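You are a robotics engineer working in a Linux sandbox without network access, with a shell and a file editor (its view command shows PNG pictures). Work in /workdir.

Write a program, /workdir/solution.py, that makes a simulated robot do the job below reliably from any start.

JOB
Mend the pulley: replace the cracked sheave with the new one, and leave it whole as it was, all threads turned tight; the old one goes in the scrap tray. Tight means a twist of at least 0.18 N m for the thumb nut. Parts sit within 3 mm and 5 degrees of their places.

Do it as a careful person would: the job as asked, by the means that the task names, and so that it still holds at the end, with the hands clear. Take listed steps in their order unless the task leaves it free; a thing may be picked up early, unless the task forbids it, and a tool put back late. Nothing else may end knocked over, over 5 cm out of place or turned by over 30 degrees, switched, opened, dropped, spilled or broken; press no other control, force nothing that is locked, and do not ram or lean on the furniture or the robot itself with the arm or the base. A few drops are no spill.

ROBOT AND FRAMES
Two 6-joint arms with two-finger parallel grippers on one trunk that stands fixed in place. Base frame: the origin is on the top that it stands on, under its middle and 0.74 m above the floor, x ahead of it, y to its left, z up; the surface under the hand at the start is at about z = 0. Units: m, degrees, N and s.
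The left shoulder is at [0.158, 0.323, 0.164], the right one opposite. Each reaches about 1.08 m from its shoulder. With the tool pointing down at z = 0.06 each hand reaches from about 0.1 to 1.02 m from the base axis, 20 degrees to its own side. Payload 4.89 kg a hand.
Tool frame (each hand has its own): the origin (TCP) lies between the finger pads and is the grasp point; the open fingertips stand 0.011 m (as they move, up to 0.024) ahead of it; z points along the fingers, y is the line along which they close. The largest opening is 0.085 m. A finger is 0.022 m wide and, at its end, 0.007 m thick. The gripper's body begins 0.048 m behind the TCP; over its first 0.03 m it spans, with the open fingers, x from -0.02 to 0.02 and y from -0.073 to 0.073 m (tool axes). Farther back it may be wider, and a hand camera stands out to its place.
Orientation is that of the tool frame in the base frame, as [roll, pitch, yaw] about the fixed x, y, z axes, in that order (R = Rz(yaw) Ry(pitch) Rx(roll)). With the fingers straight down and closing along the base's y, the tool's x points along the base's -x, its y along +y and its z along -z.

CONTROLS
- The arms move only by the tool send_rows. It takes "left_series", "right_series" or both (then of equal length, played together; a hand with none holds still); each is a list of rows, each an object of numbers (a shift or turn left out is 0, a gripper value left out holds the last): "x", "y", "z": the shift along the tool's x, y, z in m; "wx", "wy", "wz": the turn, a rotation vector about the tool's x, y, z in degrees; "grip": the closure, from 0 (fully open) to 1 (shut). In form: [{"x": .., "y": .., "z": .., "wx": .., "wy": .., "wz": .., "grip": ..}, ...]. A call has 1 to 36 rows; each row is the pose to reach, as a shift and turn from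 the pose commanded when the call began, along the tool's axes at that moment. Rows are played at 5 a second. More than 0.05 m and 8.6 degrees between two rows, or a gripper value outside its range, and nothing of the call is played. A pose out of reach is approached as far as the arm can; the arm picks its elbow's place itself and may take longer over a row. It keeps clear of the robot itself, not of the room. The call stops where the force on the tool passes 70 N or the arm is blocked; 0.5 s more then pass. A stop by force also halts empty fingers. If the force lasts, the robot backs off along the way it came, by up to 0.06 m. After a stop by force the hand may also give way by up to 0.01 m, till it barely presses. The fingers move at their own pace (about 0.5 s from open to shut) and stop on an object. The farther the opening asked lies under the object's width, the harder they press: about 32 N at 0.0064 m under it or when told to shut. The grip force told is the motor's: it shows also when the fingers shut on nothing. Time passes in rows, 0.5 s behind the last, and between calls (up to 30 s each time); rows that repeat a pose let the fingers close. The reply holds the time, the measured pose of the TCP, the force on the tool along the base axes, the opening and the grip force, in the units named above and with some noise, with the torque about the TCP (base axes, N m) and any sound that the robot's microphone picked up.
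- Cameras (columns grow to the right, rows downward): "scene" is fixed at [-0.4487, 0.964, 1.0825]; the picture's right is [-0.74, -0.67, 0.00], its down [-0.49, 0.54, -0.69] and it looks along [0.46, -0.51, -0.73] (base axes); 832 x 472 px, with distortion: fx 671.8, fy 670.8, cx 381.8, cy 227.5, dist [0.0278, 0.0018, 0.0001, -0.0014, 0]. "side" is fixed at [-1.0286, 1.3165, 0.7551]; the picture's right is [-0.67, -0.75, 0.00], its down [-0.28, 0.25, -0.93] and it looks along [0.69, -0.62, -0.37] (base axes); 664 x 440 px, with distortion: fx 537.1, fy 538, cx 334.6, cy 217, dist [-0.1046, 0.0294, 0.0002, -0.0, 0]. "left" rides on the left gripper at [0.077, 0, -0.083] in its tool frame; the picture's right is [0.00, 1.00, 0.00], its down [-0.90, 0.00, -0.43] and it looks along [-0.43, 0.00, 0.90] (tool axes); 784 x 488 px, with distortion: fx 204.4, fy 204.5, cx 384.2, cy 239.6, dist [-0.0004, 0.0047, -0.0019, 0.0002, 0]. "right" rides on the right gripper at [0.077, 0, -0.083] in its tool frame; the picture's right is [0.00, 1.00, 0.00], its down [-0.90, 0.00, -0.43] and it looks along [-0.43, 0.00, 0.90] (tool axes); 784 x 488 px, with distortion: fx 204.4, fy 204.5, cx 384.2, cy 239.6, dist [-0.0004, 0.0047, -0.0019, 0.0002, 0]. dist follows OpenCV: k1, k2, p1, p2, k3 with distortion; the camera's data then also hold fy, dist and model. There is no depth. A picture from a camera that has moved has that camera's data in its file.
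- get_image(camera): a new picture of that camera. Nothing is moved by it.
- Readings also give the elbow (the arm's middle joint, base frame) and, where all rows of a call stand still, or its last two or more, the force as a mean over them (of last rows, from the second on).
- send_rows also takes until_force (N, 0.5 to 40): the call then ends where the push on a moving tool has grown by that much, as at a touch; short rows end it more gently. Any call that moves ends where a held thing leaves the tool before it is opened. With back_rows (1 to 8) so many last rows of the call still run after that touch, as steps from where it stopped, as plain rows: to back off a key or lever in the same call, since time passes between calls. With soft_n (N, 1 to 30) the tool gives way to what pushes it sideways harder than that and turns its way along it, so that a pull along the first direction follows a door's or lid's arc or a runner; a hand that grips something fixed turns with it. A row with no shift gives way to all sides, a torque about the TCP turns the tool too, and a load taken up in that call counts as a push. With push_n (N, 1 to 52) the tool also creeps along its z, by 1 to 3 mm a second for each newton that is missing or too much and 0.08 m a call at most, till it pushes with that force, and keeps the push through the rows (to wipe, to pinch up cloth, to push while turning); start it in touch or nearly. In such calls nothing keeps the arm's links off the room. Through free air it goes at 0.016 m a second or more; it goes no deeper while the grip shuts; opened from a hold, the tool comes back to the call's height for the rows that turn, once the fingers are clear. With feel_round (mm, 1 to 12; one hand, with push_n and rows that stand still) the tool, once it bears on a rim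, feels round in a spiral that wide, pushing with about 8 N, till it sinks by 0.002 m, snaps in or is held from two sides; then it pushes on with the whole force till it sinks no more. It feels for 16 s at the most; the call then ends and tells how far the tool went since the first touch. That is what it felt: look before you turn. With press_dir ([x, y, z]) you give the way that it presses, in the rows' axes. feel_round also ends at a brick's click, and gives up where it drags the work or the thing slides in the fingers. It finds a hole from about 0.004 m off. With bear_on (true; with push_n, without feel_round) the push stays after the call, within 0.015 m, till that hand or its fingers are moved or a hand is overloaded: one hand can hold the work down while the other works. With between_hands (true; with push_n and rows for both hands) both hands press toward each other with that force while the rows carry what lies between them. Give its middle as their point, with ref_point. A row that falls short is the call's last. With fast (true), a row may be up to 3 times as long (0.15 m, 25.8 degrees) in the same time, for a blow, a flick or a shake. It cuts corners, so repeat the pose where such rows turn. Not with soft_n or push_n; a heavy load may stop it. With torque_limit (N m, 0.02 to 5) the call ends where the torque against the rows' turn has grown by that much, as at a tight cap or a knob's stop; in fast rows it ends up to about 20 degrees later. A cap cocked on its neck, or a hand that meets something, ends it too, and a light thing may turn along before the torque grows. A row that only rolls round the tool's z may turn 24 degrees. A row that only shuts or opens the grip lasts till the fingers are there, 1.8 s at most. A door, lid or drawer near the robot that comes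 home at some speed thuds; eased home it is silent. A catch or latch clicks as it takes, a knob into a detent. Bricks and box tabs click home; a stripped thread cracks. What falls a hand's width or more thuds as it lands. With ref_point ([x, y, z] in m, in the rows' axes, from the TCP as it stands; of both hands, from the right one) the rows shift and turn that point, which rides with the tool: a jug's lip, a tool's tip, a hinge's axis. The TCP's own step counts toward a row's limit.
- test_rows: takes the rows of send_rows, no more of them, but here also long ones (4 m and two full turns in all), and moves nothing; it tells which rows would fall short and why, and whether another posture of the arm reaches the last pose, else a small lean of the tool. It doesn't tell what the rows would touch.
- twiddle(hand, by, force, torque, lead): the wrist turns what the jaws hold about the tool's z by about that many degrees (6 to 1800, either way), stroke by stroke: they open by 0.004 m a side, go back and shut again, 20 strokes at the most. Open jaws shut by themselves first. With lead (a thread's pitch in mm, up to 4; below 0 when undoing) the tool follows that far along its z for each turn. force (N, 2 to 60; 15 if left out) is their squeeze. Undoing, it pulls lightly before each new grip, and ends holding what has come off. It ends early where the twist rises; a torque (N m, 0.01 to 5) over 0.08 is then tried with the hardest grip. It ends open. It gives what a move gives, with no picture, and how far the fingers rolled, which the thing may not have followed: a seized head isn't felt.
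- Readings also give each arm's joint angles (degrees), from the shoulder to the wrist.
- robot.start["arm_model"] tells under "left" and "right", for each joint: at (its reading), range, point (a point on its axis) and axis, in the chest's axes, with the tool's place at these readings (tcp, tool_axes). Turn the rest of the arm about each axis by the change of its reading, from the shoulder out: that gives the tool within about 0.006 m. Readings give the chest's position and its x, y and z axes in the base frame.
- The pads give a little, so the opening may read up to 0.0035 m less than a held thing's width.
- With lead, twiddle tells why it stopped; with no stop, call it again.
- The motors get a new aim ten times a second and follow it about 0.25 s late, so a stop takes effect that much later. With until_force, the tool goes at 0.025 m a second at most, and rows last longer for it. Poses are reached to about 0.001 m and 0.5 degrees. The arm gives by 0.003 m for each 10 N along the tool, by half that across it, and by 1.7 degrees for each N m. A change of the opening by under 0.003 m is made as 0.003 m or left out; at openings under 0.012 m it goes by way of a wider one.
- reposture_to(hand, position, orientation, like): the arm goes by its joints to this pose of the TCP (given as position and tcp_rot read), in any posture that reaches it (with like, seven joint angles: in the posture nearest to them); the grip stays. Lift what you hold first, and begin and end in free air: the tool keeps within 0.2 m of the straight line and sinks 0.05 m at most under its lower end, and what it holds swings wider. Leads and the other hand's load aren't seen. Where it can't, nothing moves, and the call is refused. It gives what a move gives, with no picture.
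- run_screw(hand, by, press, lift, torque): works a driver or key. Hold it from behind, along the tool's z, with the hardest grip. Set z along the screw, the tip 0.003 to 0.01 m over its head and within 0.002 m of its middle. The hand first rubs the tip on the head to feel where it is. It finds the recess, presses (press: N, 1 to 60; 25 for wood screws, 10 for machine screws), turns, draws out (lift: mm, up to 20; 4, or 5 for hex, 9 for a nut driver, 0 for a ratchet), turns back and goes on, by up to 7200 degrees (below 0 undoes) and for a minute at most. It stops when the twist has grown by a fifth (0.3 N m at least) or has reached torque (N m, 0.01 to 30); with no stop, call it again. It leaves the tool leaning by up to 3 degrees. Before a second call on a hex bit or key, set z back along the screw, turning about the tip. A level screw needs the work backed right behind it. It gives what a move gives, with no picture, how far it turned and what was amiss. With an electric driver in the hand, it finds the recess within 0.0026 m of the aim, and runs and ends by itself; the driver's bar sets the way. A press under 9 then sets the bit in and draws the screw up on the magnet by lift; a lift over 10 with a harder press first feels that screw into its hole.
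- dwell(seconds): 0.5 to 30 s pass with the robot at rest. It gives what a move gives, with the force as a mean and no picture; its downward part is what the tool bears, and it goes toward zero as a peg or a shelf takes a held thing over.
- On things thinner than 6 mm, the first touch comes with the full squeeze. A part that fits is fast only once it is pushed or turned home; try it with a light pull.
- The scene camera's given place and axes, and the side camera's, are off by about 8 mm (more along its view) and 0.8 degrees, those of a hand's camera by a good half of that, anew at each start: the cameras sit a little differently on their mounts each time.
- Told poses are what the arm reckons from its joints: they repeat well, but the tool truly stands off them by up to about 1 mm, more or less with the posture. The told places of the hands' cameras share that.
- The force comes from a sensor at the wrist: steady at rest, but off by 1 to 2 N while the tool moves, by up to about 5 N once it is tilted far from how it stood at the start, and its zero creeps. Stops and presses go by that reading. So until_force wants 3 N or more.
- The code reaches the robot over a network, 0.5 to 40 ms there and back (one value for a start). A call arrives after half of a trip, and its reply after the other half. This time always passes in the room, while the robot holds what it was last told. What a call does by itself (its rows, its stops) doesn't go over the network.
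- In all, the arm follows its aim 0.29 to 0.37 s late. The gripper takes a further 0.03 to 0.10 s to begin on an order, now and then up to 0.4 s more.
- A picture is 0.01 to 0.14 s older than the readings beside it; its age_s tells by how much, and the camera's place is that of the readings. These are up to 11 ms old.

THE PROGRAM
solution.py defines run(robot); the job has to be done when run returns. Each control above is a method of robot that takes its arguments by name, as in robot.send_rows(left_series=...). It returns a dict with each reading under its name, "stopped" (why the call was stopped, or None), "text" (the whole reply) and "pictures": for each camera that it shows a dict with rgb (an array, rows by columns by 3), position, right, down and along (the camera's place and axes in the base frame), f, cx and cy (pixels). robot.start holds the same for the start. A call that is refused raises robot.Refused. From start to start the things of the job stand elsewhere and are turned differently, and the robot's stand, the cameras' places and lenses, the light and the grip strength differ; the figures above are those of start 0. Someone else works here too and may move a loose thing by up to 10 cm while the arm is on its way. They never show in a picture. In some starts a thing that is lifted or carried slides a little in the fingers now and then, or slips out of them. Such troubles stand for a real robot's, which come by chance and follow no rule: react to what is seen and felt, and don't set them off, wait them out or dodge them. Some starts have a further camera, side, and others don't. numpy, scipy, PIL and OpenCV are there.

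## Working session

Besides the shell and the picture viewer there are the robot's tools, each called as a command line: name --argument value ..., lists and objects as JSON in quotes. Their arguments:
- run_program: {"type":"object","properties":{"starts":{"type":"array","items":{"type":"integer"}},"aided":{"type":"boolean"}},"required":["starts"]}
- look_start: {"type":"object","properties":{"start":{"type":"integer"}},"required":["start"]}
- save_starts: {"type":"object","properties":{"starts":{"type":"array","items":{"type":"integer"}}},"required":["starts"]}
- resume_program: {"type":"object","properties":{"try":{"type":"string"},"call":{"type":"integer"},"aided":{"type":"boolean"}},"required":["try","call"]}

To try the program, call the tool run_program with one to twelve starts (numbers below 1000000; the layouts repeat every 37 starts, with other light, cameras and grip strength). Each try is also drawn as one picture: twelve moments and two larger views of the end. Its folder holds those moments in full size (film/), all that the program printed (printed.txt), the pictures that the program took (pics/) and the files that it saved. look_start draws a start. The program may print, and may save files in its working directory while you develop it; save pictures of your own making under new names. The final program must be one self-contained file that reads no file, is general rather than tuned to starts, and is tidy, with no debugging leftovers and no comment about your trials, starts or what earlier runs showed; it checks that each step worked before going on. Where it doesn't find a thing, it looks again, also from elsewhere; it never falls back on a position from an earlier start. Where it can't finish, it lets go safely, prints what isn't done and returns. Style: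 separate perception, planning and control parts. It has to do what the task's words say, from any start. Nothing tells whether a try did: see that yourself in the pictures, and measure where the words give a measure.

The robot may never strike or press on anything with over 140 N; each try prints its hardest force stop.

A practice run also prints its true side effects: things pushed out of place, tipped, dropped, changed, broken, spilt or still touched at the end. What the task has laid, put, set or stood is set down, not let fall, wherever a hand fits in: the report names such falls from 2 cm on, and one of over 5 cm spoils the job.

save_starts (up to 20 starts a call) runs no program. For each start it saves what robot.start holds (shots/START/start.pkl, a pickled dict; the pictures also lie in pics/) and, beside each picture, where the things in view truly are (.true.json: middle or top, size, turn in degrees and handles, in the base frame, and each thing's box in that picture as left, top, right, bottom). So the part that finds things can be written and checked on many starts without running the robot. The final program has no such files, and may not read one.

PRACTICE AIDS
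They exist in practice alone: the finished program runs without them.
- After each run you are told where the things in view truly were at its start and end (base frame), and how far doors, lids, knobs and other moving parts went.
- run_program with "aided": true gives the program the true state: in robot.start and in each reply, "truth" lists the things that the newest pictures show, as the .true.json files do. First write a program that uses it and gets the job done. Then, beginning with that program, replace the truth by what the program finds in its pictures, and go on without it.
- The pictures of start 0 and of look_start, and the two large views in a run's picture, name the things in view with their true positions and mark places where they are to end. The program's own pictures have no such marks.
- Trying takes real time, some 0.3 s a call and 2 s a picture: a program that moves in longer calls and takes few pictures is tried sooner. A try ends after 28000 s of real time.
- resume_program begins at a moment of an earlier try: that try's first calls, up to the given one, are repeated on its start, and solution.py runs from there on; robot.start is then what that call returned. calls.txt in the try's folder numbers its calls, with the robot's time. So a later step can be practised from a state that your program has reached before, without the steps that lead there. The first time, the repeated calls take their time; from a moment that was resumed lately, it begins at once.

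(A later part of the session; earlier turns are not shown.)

```bash
cd /workdir; cat runs/010_start5/trace.txt | head -12 | cut -c1-260; grep -v "^[0-9]* [rl] " runs/010_start10/trace.txt | cut -c1-330
```

```text
1 l go<slide<rise<survey 3 t1 [0.413, 0.4468, 0.3403] q7 -26.6 F [0.0, 0.2, 0.2] Tz -0.01 op 0.0853  
2 r go<slide<rise<survey 2 t2 [0.4721, 0.0436, 0.3398] q7 35.9 F [-0.7, -0.1, -0.3] Tz -0.01 op 0.0853  
3 l go<travel<rest<survey 19 t7 [-0.0404, 0.8303, 0.3399] q7 0.2 F [0.0, 0.1, 0.3] Tz -0.01 op 0.0853  
4 r go<travel<hover<survey 5 t9 [0.2794, 0.0797, 0.3401] q7 52.1 F [0.1, 0.0, -0.4] Tz 0.0 op 0.0853  
5 PIC right look<survey<_run_code<_run_module_as_main
    room True [0.318 0.136 0.   ] [0.468 0.206 6.   ]
    pulley [  0.3292   0.2083   0.0079 128.3306] shell 0.91/45 e(-0.5 -0.6 5.4 0.3); crack 0.00/0 e(0.2 0.3 4.9); middl 1.00/5 e(0.1 0.3 4.9 0.4); sheav 0.00/0 e(0.2 0.2 4.9); cheek 1.00/41 e(0.1 0.2 4.9 0.2); nut 0.97/34 e(0.7 0.0 4.8); nut 0.90/30 e(-0.4 -0.
    tray True [ 0.318 -0.138 90.   ]
6 PIC scene fixed_views<survey<_run_code<_run_module_as_main
7 PIC side fixed_views<survey<_run_code<_run_module_as_main
    sightings new sheave [(0.784, 0.198, 0.49, 90.0), (0.451, 0.346, 0.16, 90.0), (0.415, 0.288, 0.236, 90.0)]
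    sightings new sheave [(0.91, 0.218, 0.49, 90.0), (0.469, 0.342, 0.056, 90.0), (0.445, 0.316, 0.254, 90.0)]
4 PIC right look<survey<_run_code<_run_module_as_main
    room True [ 0.314  0.148 -2.   ] [0.419 0.148 0.   ]
    pulley [  0.2965   0.1187  -0.0016 105.8627] shell 0.87/45 e(-2.1 0.4 -4.1 -0.1); crack 0.00/0 e(-2.5 0.7 -4.6); middl 1.00/2 e(-2.6 0.7 -4.6 -0.1); sheav 0.00/0 e(-2.6 0.7 -4.6); cheek 0.72/67 e(-2.5 0.7 -4.6 -0.0); nut 0.97/32 e(-3.0 0.4 -4.6); nut 1.00/32 e(-2.2 0.9 -4.7)
    tray True [ 0.311 -0.132 90.   ]
5 PIC scene fixed_views<survey<_run_code<_run_module_as_main
6 PIC side fixed_views<survey<_run_code<_run_module_as_main
    sightings new sheave [(0.818, 0.332, 0.414, 90.0)]
    sightings new sheave [(0.52, 0.436, 0.276, 90.0), (0.414, 0.434, 0.298, 90.0), (0.404, 0.448, 0.212, 90.0)]
    sightings new sheave [(0.892, 0.354, 0.382, 90.0)]
8 PIC right look<calibrate<survey<_run_code
    pulley [  0.3002   0.1211  -0.0008 106.0159] shell 1.00/5 e(1.6 2.8 -3.1 0.0); crack 0.00/0 e(1.3 3.0 -3.8); middl 0.00/0 e(1.3 2.9 -3.8 0.0); sheav 0.00/0 e(1.3 2.8 -3.8); cheek 0.97/199 e(1.3 3.0 -3.7 0.0); nut 0.64/55 e(1.1 2.4 -4.9); nut 0.71/70 e(1.8 2.5 -3.2)
10 PIC right look<calibrate<survey<_run_code
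    pulley [  0.2974   0.1203  -0.0015 106.1339] shell 0.98/52 e(-1.3 2.0 -3.9 0.1); crack 0.00/0 e(-1.6 2.3 -4.5); middl 0.75/4 e(-1.9 2.4 -4.5 0.3); sheav 0.00/0 e(-1.7 2.3 -4.5); cheek 0.94/137 e(-2.0 2.2 -4.4 -0.0); nut 0.67/58 e(-2.0 2.2 -4.8); nut 0.92/59 e(-1.5 2.3 -4.6)
12 PIC right look<calibrate<survey<_run_code
    pulley [  0.298    0.1162  -0.001  106.0587] shell 0.17/6 e(-0.7 -2.1 -3.7 0.1); crack 0.00/0 e(-1.0 -1.7 -4.0); middl 0.00/0 e(-1.1 -1.6 -4.0 0.1); sheav 0.00/0 e(-1.1 -1.5 -4.0); cheek 0.99/198 e(-0.9 -1.6 -4.0 0.1); nut 0.81/70 e(-1.5 -1.3 -3.6); nut 0.89/57 e(-0.9 -1.2 -5.0)
14 PIC right look<calibrate<survey<_run_code
    pulley [  0.3013   0.1179  -0.0015 106.1959] shell 0.98/53 e(2.6 -0.4 -4.0 0.2); crack 0.00/0 e(2.3 -0.1 -4.5); middl 1.00/4 e(2.2 -0.1 -4.5 0.1); sheav 0.00/0 e(2.2 -0.2 -4.5); cheek 0.97/140 e(2.4 -0.1 -4.4 0.0); nut 0.92/60 e(1.9 -0.2 -4.7); nut 0.87/61 e(2.3 -0.2 -4.7)
    calibrate True [-1.91  3.18 -2.88 -0.13  0.15  0.11]
16 PIC right look<view_of<find_pulley<survey
    pulley [  0.299    0.119    0.0028 106.1065] shell 0.96/56 e(0.3 0.7 0.3 0.1); crack 0.00/0 e(-0.0 1.0 -0.2); middl 1.00/2 e(-0.1 1.0 -0.2 0.1); sheav 0.00/0 e(0.0 1.0 -0.2); cheek 0.98/136 e(0.4 1.1 -0.1 -0.1); nut 0.86/59 e(-0.2 1.0 -0.4); nut 0.90/60 e(0.3 1.1 -0.4)
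18 PIC right look<view_of<inspect<find_part
    sightings new sheave [(0.911, 0.338, 0.424, 90.0)]
    part [ 0.3365  0.4237  0.0002 89.9714] sheav 0.85/132 e(-0.5 0.7 0.2)
20 PIC right look<see_part<reach_for<take
    pulley [  0.2996   0.1183   0.0029 105.9479] shell 0.80/35 e(1.0 0.1 0.5 -0.1); crack 0.00/0 e(0.6 0.3 -0.1); middl 1.00/5 e(0.7 0.4 -0.1 0.0); sheav 0.00/0 e(0.6 0.3 -0.1); cheek 0.97/68 e(0.7 0.4 -0.0 -0.1); nut 0.94/63 e(0.2 -0.0 -0.2); nut 0.92/48 e(0.9 0.4 -0.3)
63 PIC right look<see_part<reach_for<take
    pulley [  0.2972   0.1169   0.0032 108.5798] shell 0.58/12 e(0.6 0.4 0.6 -0.4); crack 0.00/0 e(0.2 -0.1 0.2); middl 0.00/0 e(0.1 -0.0 0.2 -0.4); sheav 0.00/0 e(0.1 -0.0 0.2); cheek 0.92/217 e(0.1 0.7 0.2 -0.5); nut 0.87/61 e(0.5 0.5 -0.0)
106 PIC right look<see_part<reach_for<take
    pulley [  0.301    0.1181   0.0029 113.275 ] shell 0.70/27 e(0.9 -0.1 0.4 0.3); crack 0.00/0 e(0.0 0.1 -0.1); middl 1.00/8 e(-0.1 -0.2 -0.1 0.2); sheav 0.00/0 e(0.0 0.1 -0.1); cheek 0.99/197 e(0.4 0.4 -0.1 0.1)
119 PIC right look<see_part<reach_for<take
    pulley [  0.3009   0.1188   0.0039 113.1256] shell 0.75/24 e(0.8 0.7 1.3 0.1); crack 0.00/0 e(-0.1 0.8 0.9); middl 0.88/144 e(0.1 0.7 0.9 0.1); sheav 0.94/124 e(0.1 0.9 0.8)
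134 PIC right look<see_part<reach_for<take
    pulley [  0.3016   0.1184   0.0039 113.2434] shell 0.73/44 e(0.5 0.2 1.4 0.2); crack 0.00/0 e(0.6 0.4 0.9); middl 0.94/176 e(0.9 0.2 1.0 0.2)
149 PIC right look<see_part<reach_for<take
    pulley [  0.3025   0.118    0.0036 113.2438] shell 0.96/132 e(1.4 -0.2 1.1 0.2); crack 0.81/78 e(1.4 0.3 0.6)
158 PIC right look<view_of<find_tray<scrap
    tray True [ 0.317 -0.141 90.   ]
165 PIC right look<see_part<reach_for<take
    sightings new sheave [(0.921, 0.335, 0.422, 89.971)]
    part [ 0.3358  0.4234 -0.0001 95.2932] sheav 0.89/150 e(-1.2 0.4 -0.1)
174 PIC right look<line_up<fit_in<put_together
    in_hand sheav 0.85/151 e(0.4 0.8 0.3) [-0.1  0.3 -0.3 -0.1 -0.5  0. ]
    pulley [  0.3016   0.1198   0.001  113.3836] shell 0.80/148 e(0.5 1.7 -1.5 -0.6)
200 PIC right look<see_part<reach_for<take
    sightings middle plate [(0.817, 0.156, 0.12, 89.936), (0.453, 0.156, 0.142, 89.936), (0.441, 0.188, 0.138, 149.936)]
    part [ 0.1554  0.1205 -0.0016 89.5734] middl 0.89/231 e(-0.6 1.5 -1.6 -0.4)
209 PIC right look<line_up<fit_in<put_together
    in_hand middl 0.74/192 e(-0.1 1.0 -0.8 -0.5) [-0.3 -0.1 -0.6 -0.  -0.1 -0.1]
    pulley [  0.3012   0.1193   0.0026 113.4893] shell 0.83/114 e(-0.0 1.1 0.1 0.5); sheav 0.99/110 e(-0.3 0.9 -0.4)
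220 PIC right look<see_part<reach_for<take
    sightings upper sheave [(0.852, 0.24, 0.036, 82.8), (0.463, 0.228, 0.092, 82.8), (0.395, 0.272, -0.082, 82.8)]
    part [ 0.2406  0.0362  0.0029 81.6703] sheav 0.81/150 e(0.6 0.2 -0.1)
229 PIC right look<line_up<fit_in<put_together
    in_hand sheav 0.47/149 e(-0.1 0.5 -0.1) [ 0. -0.  0. -0. -2. -0.]
    pulley [  0.3014   0.1197   0.0032 113.3894] shell 0.84/107 e(0.3 1.5 0.7 -0.6); middl 1.00/122 e(-0.7 1.2 0.2 -0.6); sheav 0.00/0 e(0.4 1.7 0.2)
250 PIC right look<see_part<reach_for<take
    sightings outer cheek [(0.891, 0.3, 0.276, 179.915), (0.512, 0.28, 0.278, 174.915), (0.451, 0.32, 0.274, 174.915)]
    part [  0.3      0.276    0.0028 179.6362] cheek 0.90/230 e(0.0 1.0 -0.2 -0.4)
259 PIC right look<line_up<fit_in<put_together
    in_hand cheek 0.90/178 e(-0.0 1.4 -0.4 -0.2) [ 0.8  0.1 -1.2  0.   0.3  0.1]
    pulley [  0.3019   0.1198   0.0019 113.2738] shell 0.71/75 e(0.8 1.6 -0.6 -0.7); middl 0.99/85 e(0.3 2.0 -1.2 -0.7); sheav 0.95/125 e(0.2 1.6 -1.1); sheav 0.00/0 e(0.9 1.8 -1.1)
271 PIC right look<see_part<reach_for<take
    sightings first thumb nut [(0.969, 0.228, 0.108, -168.2), (0.424, 0.32, 0.094, -168.2), (0.372, 0.252, 0.186, -168.2)]
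    part [   0.229     0.1084    0.0033 -170.9261] nut 0.85/61 e(1.0 1.4 0.3)
281 PIC right look<line_up<fit_in<put_together
    in_hand nut 0.78/45 e(0.9 -0.1 1.1 tilt1) [ 0.6  0.   0.  -0.  -0.7  0. ]
    pulley [  0.3017   0.1183   0.0025 114.7839] shell 0.55/56 e(0.1 -0.1 0.0 0.8); middl 0.67/6 e(-0.2 0.4 -0.5 0.9); sheav 0.00/0 e(-0.3 0.3 -0.5); cheek 0.65/34 e(-0.2 0.1 -0.5 1.8); sheav 0.00/0 e(0.7 0.3 -0.5)
309 PIC right look<see_part<reach_for<run_down
    pulley [  0.3077   0.1195   0.0024 117.5273] shell 1.00/31 e(0.2 0.6 -0.0 -0.5); middl 1.00/8 e(-0.1 0.6 -0.6 -0.3); sheav 0.00/0 e(0.8 0.4 -0.6); cheek 1.00/90 e(0.9 0.5 -0.6 -0.5); sheav 0.00/0 e(0.7 0.4 -0.6); nut 0.81/63 e(0.1 0.5 -1.1)
311 PIC right look<see_part<reach_for<run_down
    pulley [  0.308    0.1197   0.0026 117.4779] shell 0.78/45 e(0.5 0.9 0.1 -0.5); middl 0.83/6 e(0.0 0.8 -0.4 -0.4); sheav 0.00/0 e(1.0 0.6 -0.4); cheek 1.00/75 e(1.1 0.7 -0.4 -0.7); sheav 0.00/0 e(1.0 0.7 -0.4); nut 0.75/63 e(0.2 0.7 -0.9)
351 PIC right look<see_part<reach_for<take
    sightings second thumb nut [(0.632, 0.362, 0.156, -162.2), (0.508, 0.358, 0.044, -162.2), (0.486, 0.332, 0.042, -162.2)]
    part None None
353 PIC right look<view_of<inspect<find_part
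    sightings second thumb nut [(0.866, 0.36, 0.156, -162.2), (0.54, 0.338, 0.044, -162.2), (0.477, 0.356, 0.06, -162.2)]
    part [   0.36      0.1559    0.0031 -162.2042] nut 1.00/56 e(-0.0 0.9 0.1)
355 PIC right look<see_part<reach_for<take
    sightings second thumb nut [(0.621, 0.36, 0.156, -162.204), (0.511, 0.356, 0.044, -162.204), (0.482, 0.33, 0.048, -162.204)]
    part None None
357 PIC right look<view_of<inspect<find_part
    sightings second thumb nut [(0.873, 0.36, 0.156, -162.204), (0.508, 0.338, 0.046, -162.204), (0.478, 0.354, 0.062, -162.204)]
    part [   0.36      0.1559    0.0031 -162.2058] nut 1.00/56 e(-0.0 0.9 0.1)
359 PIC right look<see_part<reach_for<take
    sightings second thumb nut [(0.622, 0.362, 0.156, -162.206), (0.52, 0.356, 0.044, -162.206), (0.52, 0.332, 0.042, -162.206)]
    part [   0.3595    0.1558    0.0032 -162.2057] nut 0.56/61 e(-0.5 0.8 0.2)
369 PIC right look<line_up<fit_in<put_together
    in_hand nut 0.79/47 e(-0.3 1.7 1.2 tilt1) [ 1.1 -0.1  0.   0.   2.3 -0. ]
    pulley None None
372 PIC right look<view_of<find_pulley<line_up
    pulley [  0.3167   0.1234   0.0033 105.1319] shell 0.00/13 e(0.4 1.2 0.8 -0.9); middl 0.00/0 e(-0.3 1.4 0.3 -0.9); sheav 0.00/0 e(0.7 0.4 0.3); cheek 0.90/177 e(-0.3 0.2 0.3 0.1); sheav 0.00/0 e(0.7 1.4 0.3); nut 0.87/68 e(-0.3 1.1 0.3)
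374 PIC right look<line_up<fit_in<put_together
    in_hand nut 0.91/45 e(0.1 -0.2 0.1 tilt1) [ 1.   0.  -0.2  0.  -0.1  0. ]
    pulley [  0.3165   0.1239   0.003  105.2337] shell 0.50/4 e(0.1 1.7 0.5 -0.8); middl 0.00/0 e(-0.5 2.0 -0.0 -0.8); sheav 0.00/0 e(0.5 1.0 -0.0); cheek 0.92/192 e(-0.4 0.8 -0.0 0.2); sheav 0.00/0 e(0.5 1.9 -0.0); nut 0.63/62 e(-0.4 1.6 0.0)
390 PIC right look<see_part<reach_for<run_down
    pulley [  0.3166   0.1241   0.0029 105.1925] shell 0.00/0 e(0.3 0.9 0.4 -0.8); middl 0.00/0 e(-0.4 1.1 -0.1 0.2); sheav 0.00/0 e(-0.4 1.2 -0.1); cheek 0.94/208 e(-0.2 1.3 -0.0 -0.1); sheav 0.00/0 e(-0.4 1.1 -0.1); nut 0.75/61 e(-0.4 1.9 -0.2); nut 0.74/62 e(-0.4 1.4 -1.0)
392 PIC right look<see_part<reach_for<run_down
    pulley [  0.3167   0.1241   0.0028 105.2206] shell 0.00/0 e(0.3 0.9 0.3 -0.8); middl 0.00/0 e(-0.3 1.2 -0.2 0.2); sheav 0.00/0 e(-0.3 1.2 -0.2); cheek 0.96/206 e(-0.1 1.3 -0.1 -0.1); sheav 0.00/0 e(-0.3 1.1 -0.2); nut 0.66/61 e(-0.3 2.0 -0.2); nut 0.77/62 e(-0.4 1.4 -1.1)
431 PIC right look<view_of<find_pulley<tighten_both
    pulley [ 0.3101  0.1246  0.003  96.3123] shell 0.67/3 e(-0.1 1.0 0.5 -0.7); middl 0.00/0 e(0.1 0.6 0.0 0.3); sheav 0.00/0 e(0.1 0.6 0.0); cheek 0.96/194 e(0.3 0.7 0.1 0.1); sheav 0.00/0 e(0.1 0.6 0.0); nut 0.56/68 e(0.2 1.0 0.1); nut 0.96/56 e(0.0 1.2 -0.3)
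## The first thumb nut is tight: 0.28 N m.
## The second thumb nut is tight: 0.29 N m.
523 PIC right look<view_of<find_pulley<tidy_up
    pulley [ 0.3103  0.1248  0.0033 96.0662] shell 1.00/5 e(0.2 1.2 0.9 0.1); middl 0.00/0 e(-0.7 0.8 0.3 0.1); sheav 0.00/0 e(0.3 0.7 0.3); cheek 0.87/194 e(-0.7 1.3 0.5 -0.4); sheav 0.00/0 e(0.3 0.8 0.3); nut 0.60/55 e(-0.8 1.1 -0.2); nut 1.00/54 e(0.5 0.2 0.3)
## The pulley is mended.
```

View /workdir/runs/010_start10/film.png

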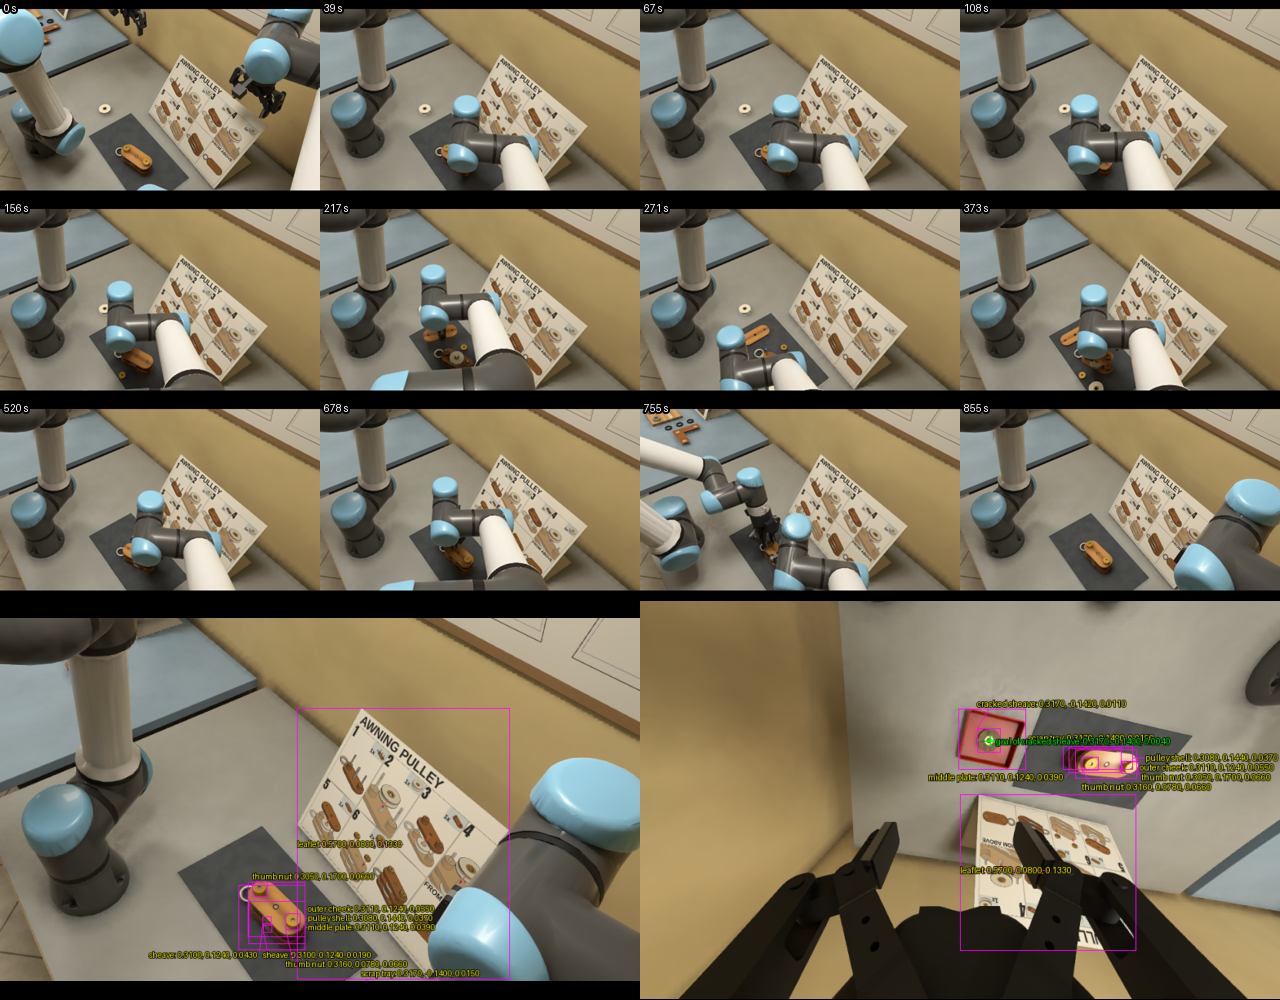

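```bash
cd /workdir; cat > /tmp/tr.sh <<'E'
#!/bin/bash
# tr.sh run from to
awk -v a=$2 -v b=$3 '{ if ($1 ~ /^[0-9]+$/) n=$1; if (n>=a && n<=b) print }' /workdir/runs/$1/trace.txt | sed -E 's/STOP stopped in row ([0-9]+) \([a-z ]+\): the force on the tool changed.*/STOP\1f/; s/<(put_together|take_apart|_run_code|_run_module_as_main)//g; s/, /,/g' | cut -c1-${4:-150}
E
chmod +x /tmp/tr.sh; /tmp/tr.sh 010_start10 175 198; echo; /tmp/tr.sh 010_start10 210 218; echo; /tmp/tr.sh 010_start10 230 248; echo;  /tmp/tr.sh 010_start10 260 269; echo; /tmp/tr.sh 010_start10 282 308
```

```text
175 r go<travel<hover<fit_in 3 t322 [0.3013,0.1198,0.1156] q7 -60.5 F [0.1,-0.3,0.1] Tz 0.01 op 0.0522  
176 r go<slide<fit_in 4 t324 [0.3018,0.1201,0.083] q7 -60.5 F [0.3,0.0,-0.1] Tz 0.03 op 0.0522  
177 r settle<fit_in 2 t325 [0.301,0.1205,0.0829] q7 -60.4 F [0.0,0.1,0.3] Tz 0.03 op 0.0522  
178 r settle<fit_in 2 t326 [0.3014,0.1201,0.0832] q7 -60.0 F [0.3,0.2,-0.2] Tz 0.02 op 0.0522  
179 r settle<fit_in 2 t327 [0.3014,0.1201,0.0831] q7 -60.5 F [0.6,-0.2,-0.4] Tz 0.02 op 0.0522  
180 r lower<fit_in 22 t329 [0.3014,0.1195,0.0788] q7 -60.5 F [-0.5,0.1,0.2] Tz 0.02 op 0.0522 STOP6f
181 r go<slide<rise<fit_in 1 t330 [0.3014,0.1193,0.0838] q7 -60.5 F [0.2,0.3,-0.1] Tz 0.0 op 0.0522  
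182 r go<slide<fit_in 1 t330 [0.2999,0.1207,0.0838] q7 -60.3 F [0.3,0.2,-0.3] Tz 0.0 op 0.0522  
183 r settle<fit_in 2 t332 [0.2999,0.1207,0.0838] q7 -60.3 F [0.4,0.2,0.0] Tz 0.01 op 0.0522  
184 r settle<fit_in 2 t333 [0.2999,0.1207,0.0838] q7 -60.3 F [0.6,0.2,-0.2] Tz 0.0 op 0.0522  
185 r settle<fit_in 2 t334 [0.2999,0.1207,0.0836] q7 -59.8 F [0.3,0.1,0.1] Tz 0.0 op 0.0522  
186 r lower<fit_in 23 t336 [0.3005,0.1201,0.08] q7 -59.9 F [-0.1,0.3,0.5] Tz 0.03 op 0.0522 STOP7f
187 r go<slide<rise<fit_in 1 t336 [0.3003,0.1203,0.0835] q7 -59.9 F [-0.2,-0.2,-0.2] Tz 0.0 op 0.0522  
188 r go<slide<fit_in 1 t337 [0.3026,0.1199,0.0836] q7 -60.6 F [-0.3,0.6,-0.9] Tz 0.02 op 0.0522  
189 r lower<fit_in 23 t339 [0.3021,0.1196,0.0795] q7 -60.5 F [-1.0,0.0,-0.2] Tz 0.03 op 0.0522 STOP6f
190 r go<slide<rise<fit_in 1 t340 [0.3019,0.1197,0.0838] q7 -60.5 F [0.4,0.8,-0.1] Tz 0.01 op 0.0522  
191 r go<slide<fit_in 1 t341 [0.3015,0.1189,0.0836] q7 -60.5 F [0.4,-0.3,0.4] Tz 0.02 op 0.0522  
192 r settle<fit_in 2 t342 [0.3015,0.1188,0.0836] q7 -60.5 F [0.1,0.3,0.1] Tz 0.01 op 0.0522  
193 r settle<fit_in 2 t343 [0.3015,0.1188,0.0834] q7 -60.0 F [0.3,0.5,-0.2] Tz 0.01 op 0.0522  
194 r settle<fit_in 2 t344 [0.3007,0.1196,0.0834] q7 -60.4 F [-0.1,0.2,-0.2] Tz 0.02 op 0.0522  
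195 r lower<fit_in 22 t349 [0.3007,0.1187,0.0344] q7 -60.5 F [0.3,0.4,1.3] Tz 0.02 op 0.0522 STOP22f
196 r open_to<fit_in 1 t350 [0.3007,0.1187,0.0344] q7 -60.5 F [0.39,0.48,0.83] Tz 0.02 op 0.0696  
197 r go<slide<rise<fit_in 6 t352 [0.3004,0.1186,0.1172] q7 -60.5 F [-0.1,0.3,0.7] Tz 0.0 op 0.07  
198 r go<travel<hover<reach_for 4 t354 [0.2033,0.1196,0.0968] q7 -36.1 F [0.5,0.4,0.3] Tz 0.0 op 0.0738  

210 r go<travel<hover<fit_in 3 t369 [0.3012,0.1201,0.1143] q7 -60.8 F [0.0,0.0,0.0] Tz 0.01 op 0.056  
211 r go<slide<fit_in 2 t370 [0.3013,0.12,0.0966] q7 -60.8 F [-0.2,-0.1,0.2] Tz 0.03 op 0.056  
212 r settle<fit_in 2 t371 [0.3003,0.119,0.0962] q7 -60.6 F [0.3,0.4,-0.4] Tz 0.03 op 0.056  
213 r settle<fit_in 2 t372 [0.301,0.12,0.0959] q7 -60.6 F [-0.3,0.6,0.3] Tz 0.03 op 0.056  
214 r settle<fit_in 2 t373 [0.3012,0.1199,0.0968] q7 -60.8 F [0.2,0.3,0.4] Tz 0.02 op 0.056  
215 r lower<fit_in 22 t378 [0.3014,0.1197,0.0475] q7 -60.7 F [0.5,0.4,3.2] Tz 0.0 op 0.056  
216 r open_to<fit_in 1 t379 [0.3013,0.1198,0.0462] q7 -60.7 F [0.46,0.61,1.4] Tz 0.03 op 0.0738  
217 r go<slide<rise<fit_in 5 t381 [0.3008,0.1196,0.112] q7 -60.7 F [-0.4,-0.2,0.0] Tz 0.0 op 0.0738  
218 r go<travel<hover<reach_for 3 t382 [0.2407,0.0355,0.0997] q7 -45.3 F [0.0,0.4,-0.1] Tz 0.02 op 0.07  

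230 r go<travel<hover<fit_in 3 t397 [0.3016,0.1195,0.1152] q7 -60.7 F [0.0,0.5,-0.4] Tz 0.02 op 0.0504  
231 r go<slide<fit_in 3 t399 [0.3013,0.1196,0.0856] q7 -60.5 F [0.8,0.3,0.3] Tz 0.02 op 0.0504  
232 r settle<fit_in 2 t400 [0.3014,0.1197,0.0852] q7 -60.5 F [0.6,0.5,0.7] Tz 0.02 op 0.0504  
233 r lower<fit_in 16 t402 [0.3013,0.1195,0.0791] q7 -60.5 F [-0.4,0.6,0.0] Tz 0.01 op 0.0504 STOP9f
234 r go<slide<rise<fit_in 2 t403 [0.3009,0.1194,0.0843] q7 -60.5 F [-0.1,0.1,-0.8] Tz 0.01 op 0.0504  
235 r go<slide<fit_in 1 t404 [0.3014,0.1215,0.085] q7 -60.4 F [-0.4,0.1,0.3] Tz 0.01 op 0.0504  
236 r settle<fit_in 2 t405 [0.3015,0.1216,0.0848] q7 -60.9 F [-0.1,-0.1,-0.2] Tz 0.02 op 0.0504  
237 r settle<fit_in 2 t406 [0.3011,0.1208,0.0847] q7 -60.4 F [0.3,0.1,-0.8] Tz 0.01 op 0.0504  
238 r settle<fit_in 2 t407 [0.301,0.1208,0.0851] q7 -60.3 F [-0.2,-0.3,-0.4] Tz 0.01 op 0.0504  
239 r lower<fit_in 16 t410 [0.3014,0.1202,0.079] q7 -60.3 F [0.8,-0.9,0.4] Tz 0.03 op 0.0504 STOP8f
240 r go<slide<rise<fit_in 2 t411 [0.301,0.121,0.0856] q7 -60.2 F [-0.2,0.0,0.6] Tz 0.0 op 0.0504  
241 r go<slide<fit_in 1 t411 [0.3013,0.1197,0.0853] q7 -60.6 F [0.9,0.2,-0.1] Tz 0.01 op 0.0504  
242 r settle<fit_in 2 t412 [0.3018,0.1172,0.0858] q7 -60.5 F [0.5,0.6,-0.1] Tz 0.02 op 0.0504  
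243 r settle<fit_in 2 t414 [0.3014,0.1186,0.0855] q7 -61.1 F [0.3,-0.2,-0.7] Tz 0.0 op 0.0504  
244 r settle<fit_in 2 t415 [0.3014,0.1186,0.0854] q7 -60.6 F [0.3,0.8,-0.5] Tz 0.02 op 0.0504  
245 r lower<fit_in 17 t419 [0.3015,0.1186,0.0575] q7 -60.6 F [-0.1,0.1,3.3] Tz 0.03 op 0.0504  
246 r open_to<fit_in 1 t420 [0.3018,0.1186,0.0566] q7 -60.5 F [0.03,0.75,0.99] Tz 0.02 op 0.0703  
247 r go<slide<rise<fit_in 4 t422 [0.3015,0.1186,0.1133] q7 -60.5 F [0.4,0.1,-0.7] Tz 0.01 op 0.0703  
248 r go<travel<hover<reach_for 6 t423 [0.3008,0.2238,0.0984] q7 -99.9 F [-0.2,0.2,0.6] Tz 0.01 op 0.0745  

260 r go<travel<hover<fit_in 3 t440 [0.3025,0.1189,0.1153] q7 -60.7 F [0.6,0.0,0.1] Tz 0.01 op 0.056  
261 r go<slide<fit_in 2 t441 [0.3023,0.1187,0.0965] q7 -60.7 F [0.7,0.1,0.3] Tz 0.03 op 0.056  
262 r settle<fit_in 2 t442 [0.303,0.1195,0.0962] q7 -60.7 F [0.3,0.1,0.5] Tz 0.02 op 0.056  
263 r settle<fit_in 2 t443 [0.3015,0.1194,0.0964] q7 -60.6 F [0.4,-0.1,0.0] Tz 0.03 op 0.056  
264 r settle<fit_in 2 t444 [0.3024,0.1188,0.0962] q7 -60.7 F [0.6,-0.4,0.1] Tz 0.02 op 0.056  
265 r lower<fit_in 16 t447 [0.302,0.1187,0.0777] q7 -60.7 F [0.0,-0.6,-0.3] Tz 0.02 op 0.056 STOP13f
266 r lower<fit_in 5 t449 [0.3022,0.1187,0.0725] q7 -60.6 F [-0.4,-0.4,3.2] Tz 0.04 op 0.056  
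267 r open_to<fit_in 1 t450 [0.302,0.1186,0.0713] q7 -60.8 F [-0.25,-0.04,1.0] Tz 0.03 op 0.0738  
268 r go<slide<rise<fit_in 3 t451 [0.3021,0.1185,0.1144] q7 -60.8 F [0.2,-0.3,-0.1] Tz 0.0 op 0.0738  
269 r go<travel<hover<reach_for 9 t454 [0.2285,0.1083,0.1041] q7 -118.4 F [0.3,0.6,0.5] Tz 0.02 op 0.0441  

282 r go<travel<hover<fit_in 1 t469 [0.3214,0.0765,0.1187] q7 -65.9 F [-0.2,0.1,0.2] Tz 0.01 op 0.0259  
283 r go<slide<fit_in 2 t470 [0.3211,0.0764,0.101] q7 -65.9 F [0.8,0.2,0.7] Tz 0.03 op 0.0259  
284 r settle<fit_in 2 t472 [0.321,0.0764,0.1008] q7 -66.4 F [0.6,0.0,0.2] Tz 0.04 op 0.0259  
285 r settle<fit_in 2 t473 [0.3211,0.0763,0.1007] q7 -66.1 F [-0.3,-0.5,0.7] Tz 0.03 op 0.0259  
286 r settle<fit_in 2 t474 [0.321,0.0764,0.1006] q7 -65.9 F [-0.2,0.0,0.1] Tz 0.02 op 0.0259  
287 r lower<fit_in 10 t476 [0.3212,0.0759,0.0962] q7 -65.9 F [-1.0,0.2,0.6] Tz 0.03 op 0.0259 STOP7f
288 r go<slide<rise<fit_in 1 t477 [0.3217,0.0764,0.1009] q7 -65.9 F [0.5,0.1,0.5] Tz 0.02 op 0.0259  
289 r go<slide<fit_in 1 t478 [0.3201,0.0776,0.1008] q7 -65.7 F [0.2,0.2,-0.1] Tz 0.0 op 0.0259  
290 r settle<fit_in 2 t479 [0.3208,0.0771,0.1008] q7 -66.3 F [0.2,-0.2,-0.1] Tz 0.02 op 0.0259  
291 r settle<fit_in 2 t480 [0.3202,0.0776,0.1005] q7 -65.7 F [0.2,0.4,-0.4] Tz 0.03 op 0.0259  
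292 r settle<fit_in 2 t481 [0.3202,0.0776,0.1002] q7 -65.7 F [-0.1,0.3,-0.3] Tz 0.02 op 0.0259  
293 r lower<fit_in 10 t482 [0.3204,0.078,0.0974] q7 -65.7 F [-0.2,0.4,1.1] Tz 0.03 op 0.0259 STOP5f
294 r go<slide<rise<fit_in 1 t483 [0.3202,0.0779,0.1002] q7 -65.7 F [0.2,0.0,0.4] Tz 0.01 op 0.0259  
295 r go<slide<fit_in 1 t484 [0.3224,0.0752,0.1012] q7 -66.3 F [0.2,0.0,-0.5] Tz 0.0 op 0.0259  
296 r settle<fit_in 2 t485 [0.3223,0.0753,0.1011] q7 -66.5 F [-0.8,0.5,0.5] Tz 0.02 op 0.0259  
297 r settle<fit_in 2 t486 [0.3223,0.0752,0.101] q7 -66.1 F [-0.5,0.8,-0.5] Tz 0.01 op 0.0259  
298 r settle<fit_in 2 t487 [0.3215,0.0743,0.1008] q7 -66.0 F [-0.3,0.9,-0.6] Tz 0.0 op 0.0259  
299 r lower<fit_in 10 t489 [0.3213,0.0748,0.0963] q7 -66.0 F [-0.4,0.2,1.0] Tz 0.03 op 0.0259 STOP7f
300 r go<slide<rise<fit_in 1 t490 [0.3215,0.0747,0.101] q7 -66.0 F [0.0,0.3,0.2] Tz 0.01 op 0.0259  
301 r go<slide<fit_in 1 t491 [0.3202,0.0756,0.1007] q7 -65.9 F [0.2,0.8,0.3] Tz 0.02 op 0.0259  
302 r settle<fit_in 2 t492 [0.3204,0.0757,0.1005] q7 -66.1 F [0.8,0.5,0.0] Tz 0.01 op 0.0259  
303 r settle<fit_in 2 t493 [0.3202,0.0756,0.1004] q7 -66.4 F [0.4,0.5,0.2] Tz 0.01 op 0.0259  
304 r settle<fit_in 2 t494 [0.3196,0.0748,0.1005] q7 -65.9 F [0.6,0.3,0.4] Tz 0.02 op 0.0259  
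305 r lower<fit_in 10 t497 [0.3206,0.0754,0.0926] q7 -66.0 F [0.1,-0.1,1.1] Tz 0.03 op 0.0255 STOP10f
306 r open_to<fit_in 1 t498 [0.3202,0.0753,0.0929] q7 -65.9 F [0.09,0.15,-0.67] Tz 0.02 op 0.0444  
307 r go<slide<rise<fit_in 2 t499 [0.3202,0.0752,0.1209] q7 -65.9 F [0.3,0.3,0.3] Tz 0.0 op 0.0444  
308 r go<travel<hover<reach_for 3 t500 [0.3209,0.0763,0.1186] q7 -81.4 F [-0.1,0.2,0.0] Tz 0.02 op 0.0444  
```

```bash
cd /workdir; /tmp/tr.sh 010_start5 8 20 250
```

```text
8 r go<travel<calibrate<survey 11 t13 [0.336,0.1819,0.133] q7 128.5 F [-0.7,-0.1,0.0] Tz 0.01 op 0.0853  
9 PIC right look<calibrate<survey
    pulley [  0.3272   0.2089   0.0097 127.976 ] shell 1.00/6 e(-2.4 0.0 7.2 -0.0); crack 0.00/0 e(-1.8 0.9 6.7); middl 0.00/0 e(-1.8 0.9 6.7 -0.0); sheav 0.00/0 e(-1.9 0.8 6.7); cheek 0.99/199 e(-2.0 1.0 6.8 -0.1); nut 0.65/60 e(-1.6 0.6 6.3); nut 1
10 r go<travel<calibrate<survey 12 t16 [0.3555,0.2156,0.1331] q7 39.1 F [-0.5,-0.3,0.2] Tz 0.01 op 0.0853  
11 PIC right look<calibrate<survey
    pulley [  0.329    0.2068   0.0094 128.0253] shell 1.00/48 e(-0.7 -2.0 6.9 0.0); crack 0.00/0 e(-0.1 -1.3 6.4); middl 1.00/6 e(-0.5 -1.3 6.4 0.3); sheav 0.00/0 e(-0.2 -1.4 6.4); cheek 0.97/147 e(-0.5 -1.6 6.5 -0.0); nut 0.84/58 e(-0.1 -1.7 6.1); 
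12 r go<travel<calibrate<survey 13 t20 [0.3218,0.2343,0.133] q7 -47.8 F [-0.3,-0.4,0.4] Tz 0.01 op 0.0853  
13 PIC right look<calibrate<survey
    pulley [  0.3307   0.208    0.0094 127.9505] shell 1.00/4 e(1.1 -0.9 6.9 -0.0); crack 0.00/0 e(1.8 -0.0 6.4); middl 0.00/0 e(1.8 -0.0 6.4 -0.0); sheav 0.00/0 e(1.8 -0.1 6.4); cheek 1.00/199 e(1.9 -0.1 6.5 -0.1); nut 1.00/55 e(2.1 -0.2 6.2); nut 0
14 r go<travel<calibrate<survey 13 t23 [0.3036,0.2006,0.1332] q7 -138.0 F [0.2,0.2,0.2] Tz 0.0 op 0.0853  
15 PIC right look<calibrate<survey
    pulley [  0.3294   0.2098   0.0095 128.1287] shell 1.00/46 e(-0.3 1.0 7.0 0.1); crack 0.00/0 e(0.4 1.9 6.5); middl 1.00/5 e(0.7 1.9 6.5 0.4); sheav 0.00/0 e(0.6 2.0 6.5); cheek 0.95/147 e(0.9 2.2 6.6 0.0); nut 1.00/63 e(1.0 2.1 6.3); nut 0.83/58 
    calibrate True [ 2.55 -0.63  6.31  0.4  -0.27 -0.19]
16 r go<travel<view_of<find_pulley 1 t24 [0.3029,0.2025,0.134] q7 -137.8 F [-0.7,0.1,-0.2] Tz 0.0 op 0.0853  
17 PIC right look<view_of<find_pulley<survey
    pulley [  0.3291   0.2084   0.0029 128.1807] shell 1.00/48 e(-0.6 -0.5 0.4 0.2); crack 0.00/0 e(0.1 0.4 -0.1); middl 1.00/5 e(0.2 0.3 -0.1 0.4); sheav 0.00/0 e(0.1 0.4 -0.1); cheek 0.95/146 e(0.3 0.5 -0.0 0.1); nut 1.00/62 e(0.4 0.3 -0.3); nut 0.
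18 r go<travel<rest<use 13 t28 [0.3346,-0.0314,0.2491] q7 -61.4 F [-0.1,0.1,-0.2] Tz 0.0 op 0.0853  
19 r go<travel<rest<use 12 t31 [0.3605,-0.2197,0.341] q7 0.3 F [-0.5,0.2,-0.6] Tz 0.0 op 0.0853  
20 l go<travel<view_of<inspect 8 t34 [0.1821,0.6859,0.1991] q7 -0.1 F [0.1,0.8,0.5] Tz -0.01 op 0.0853  
```

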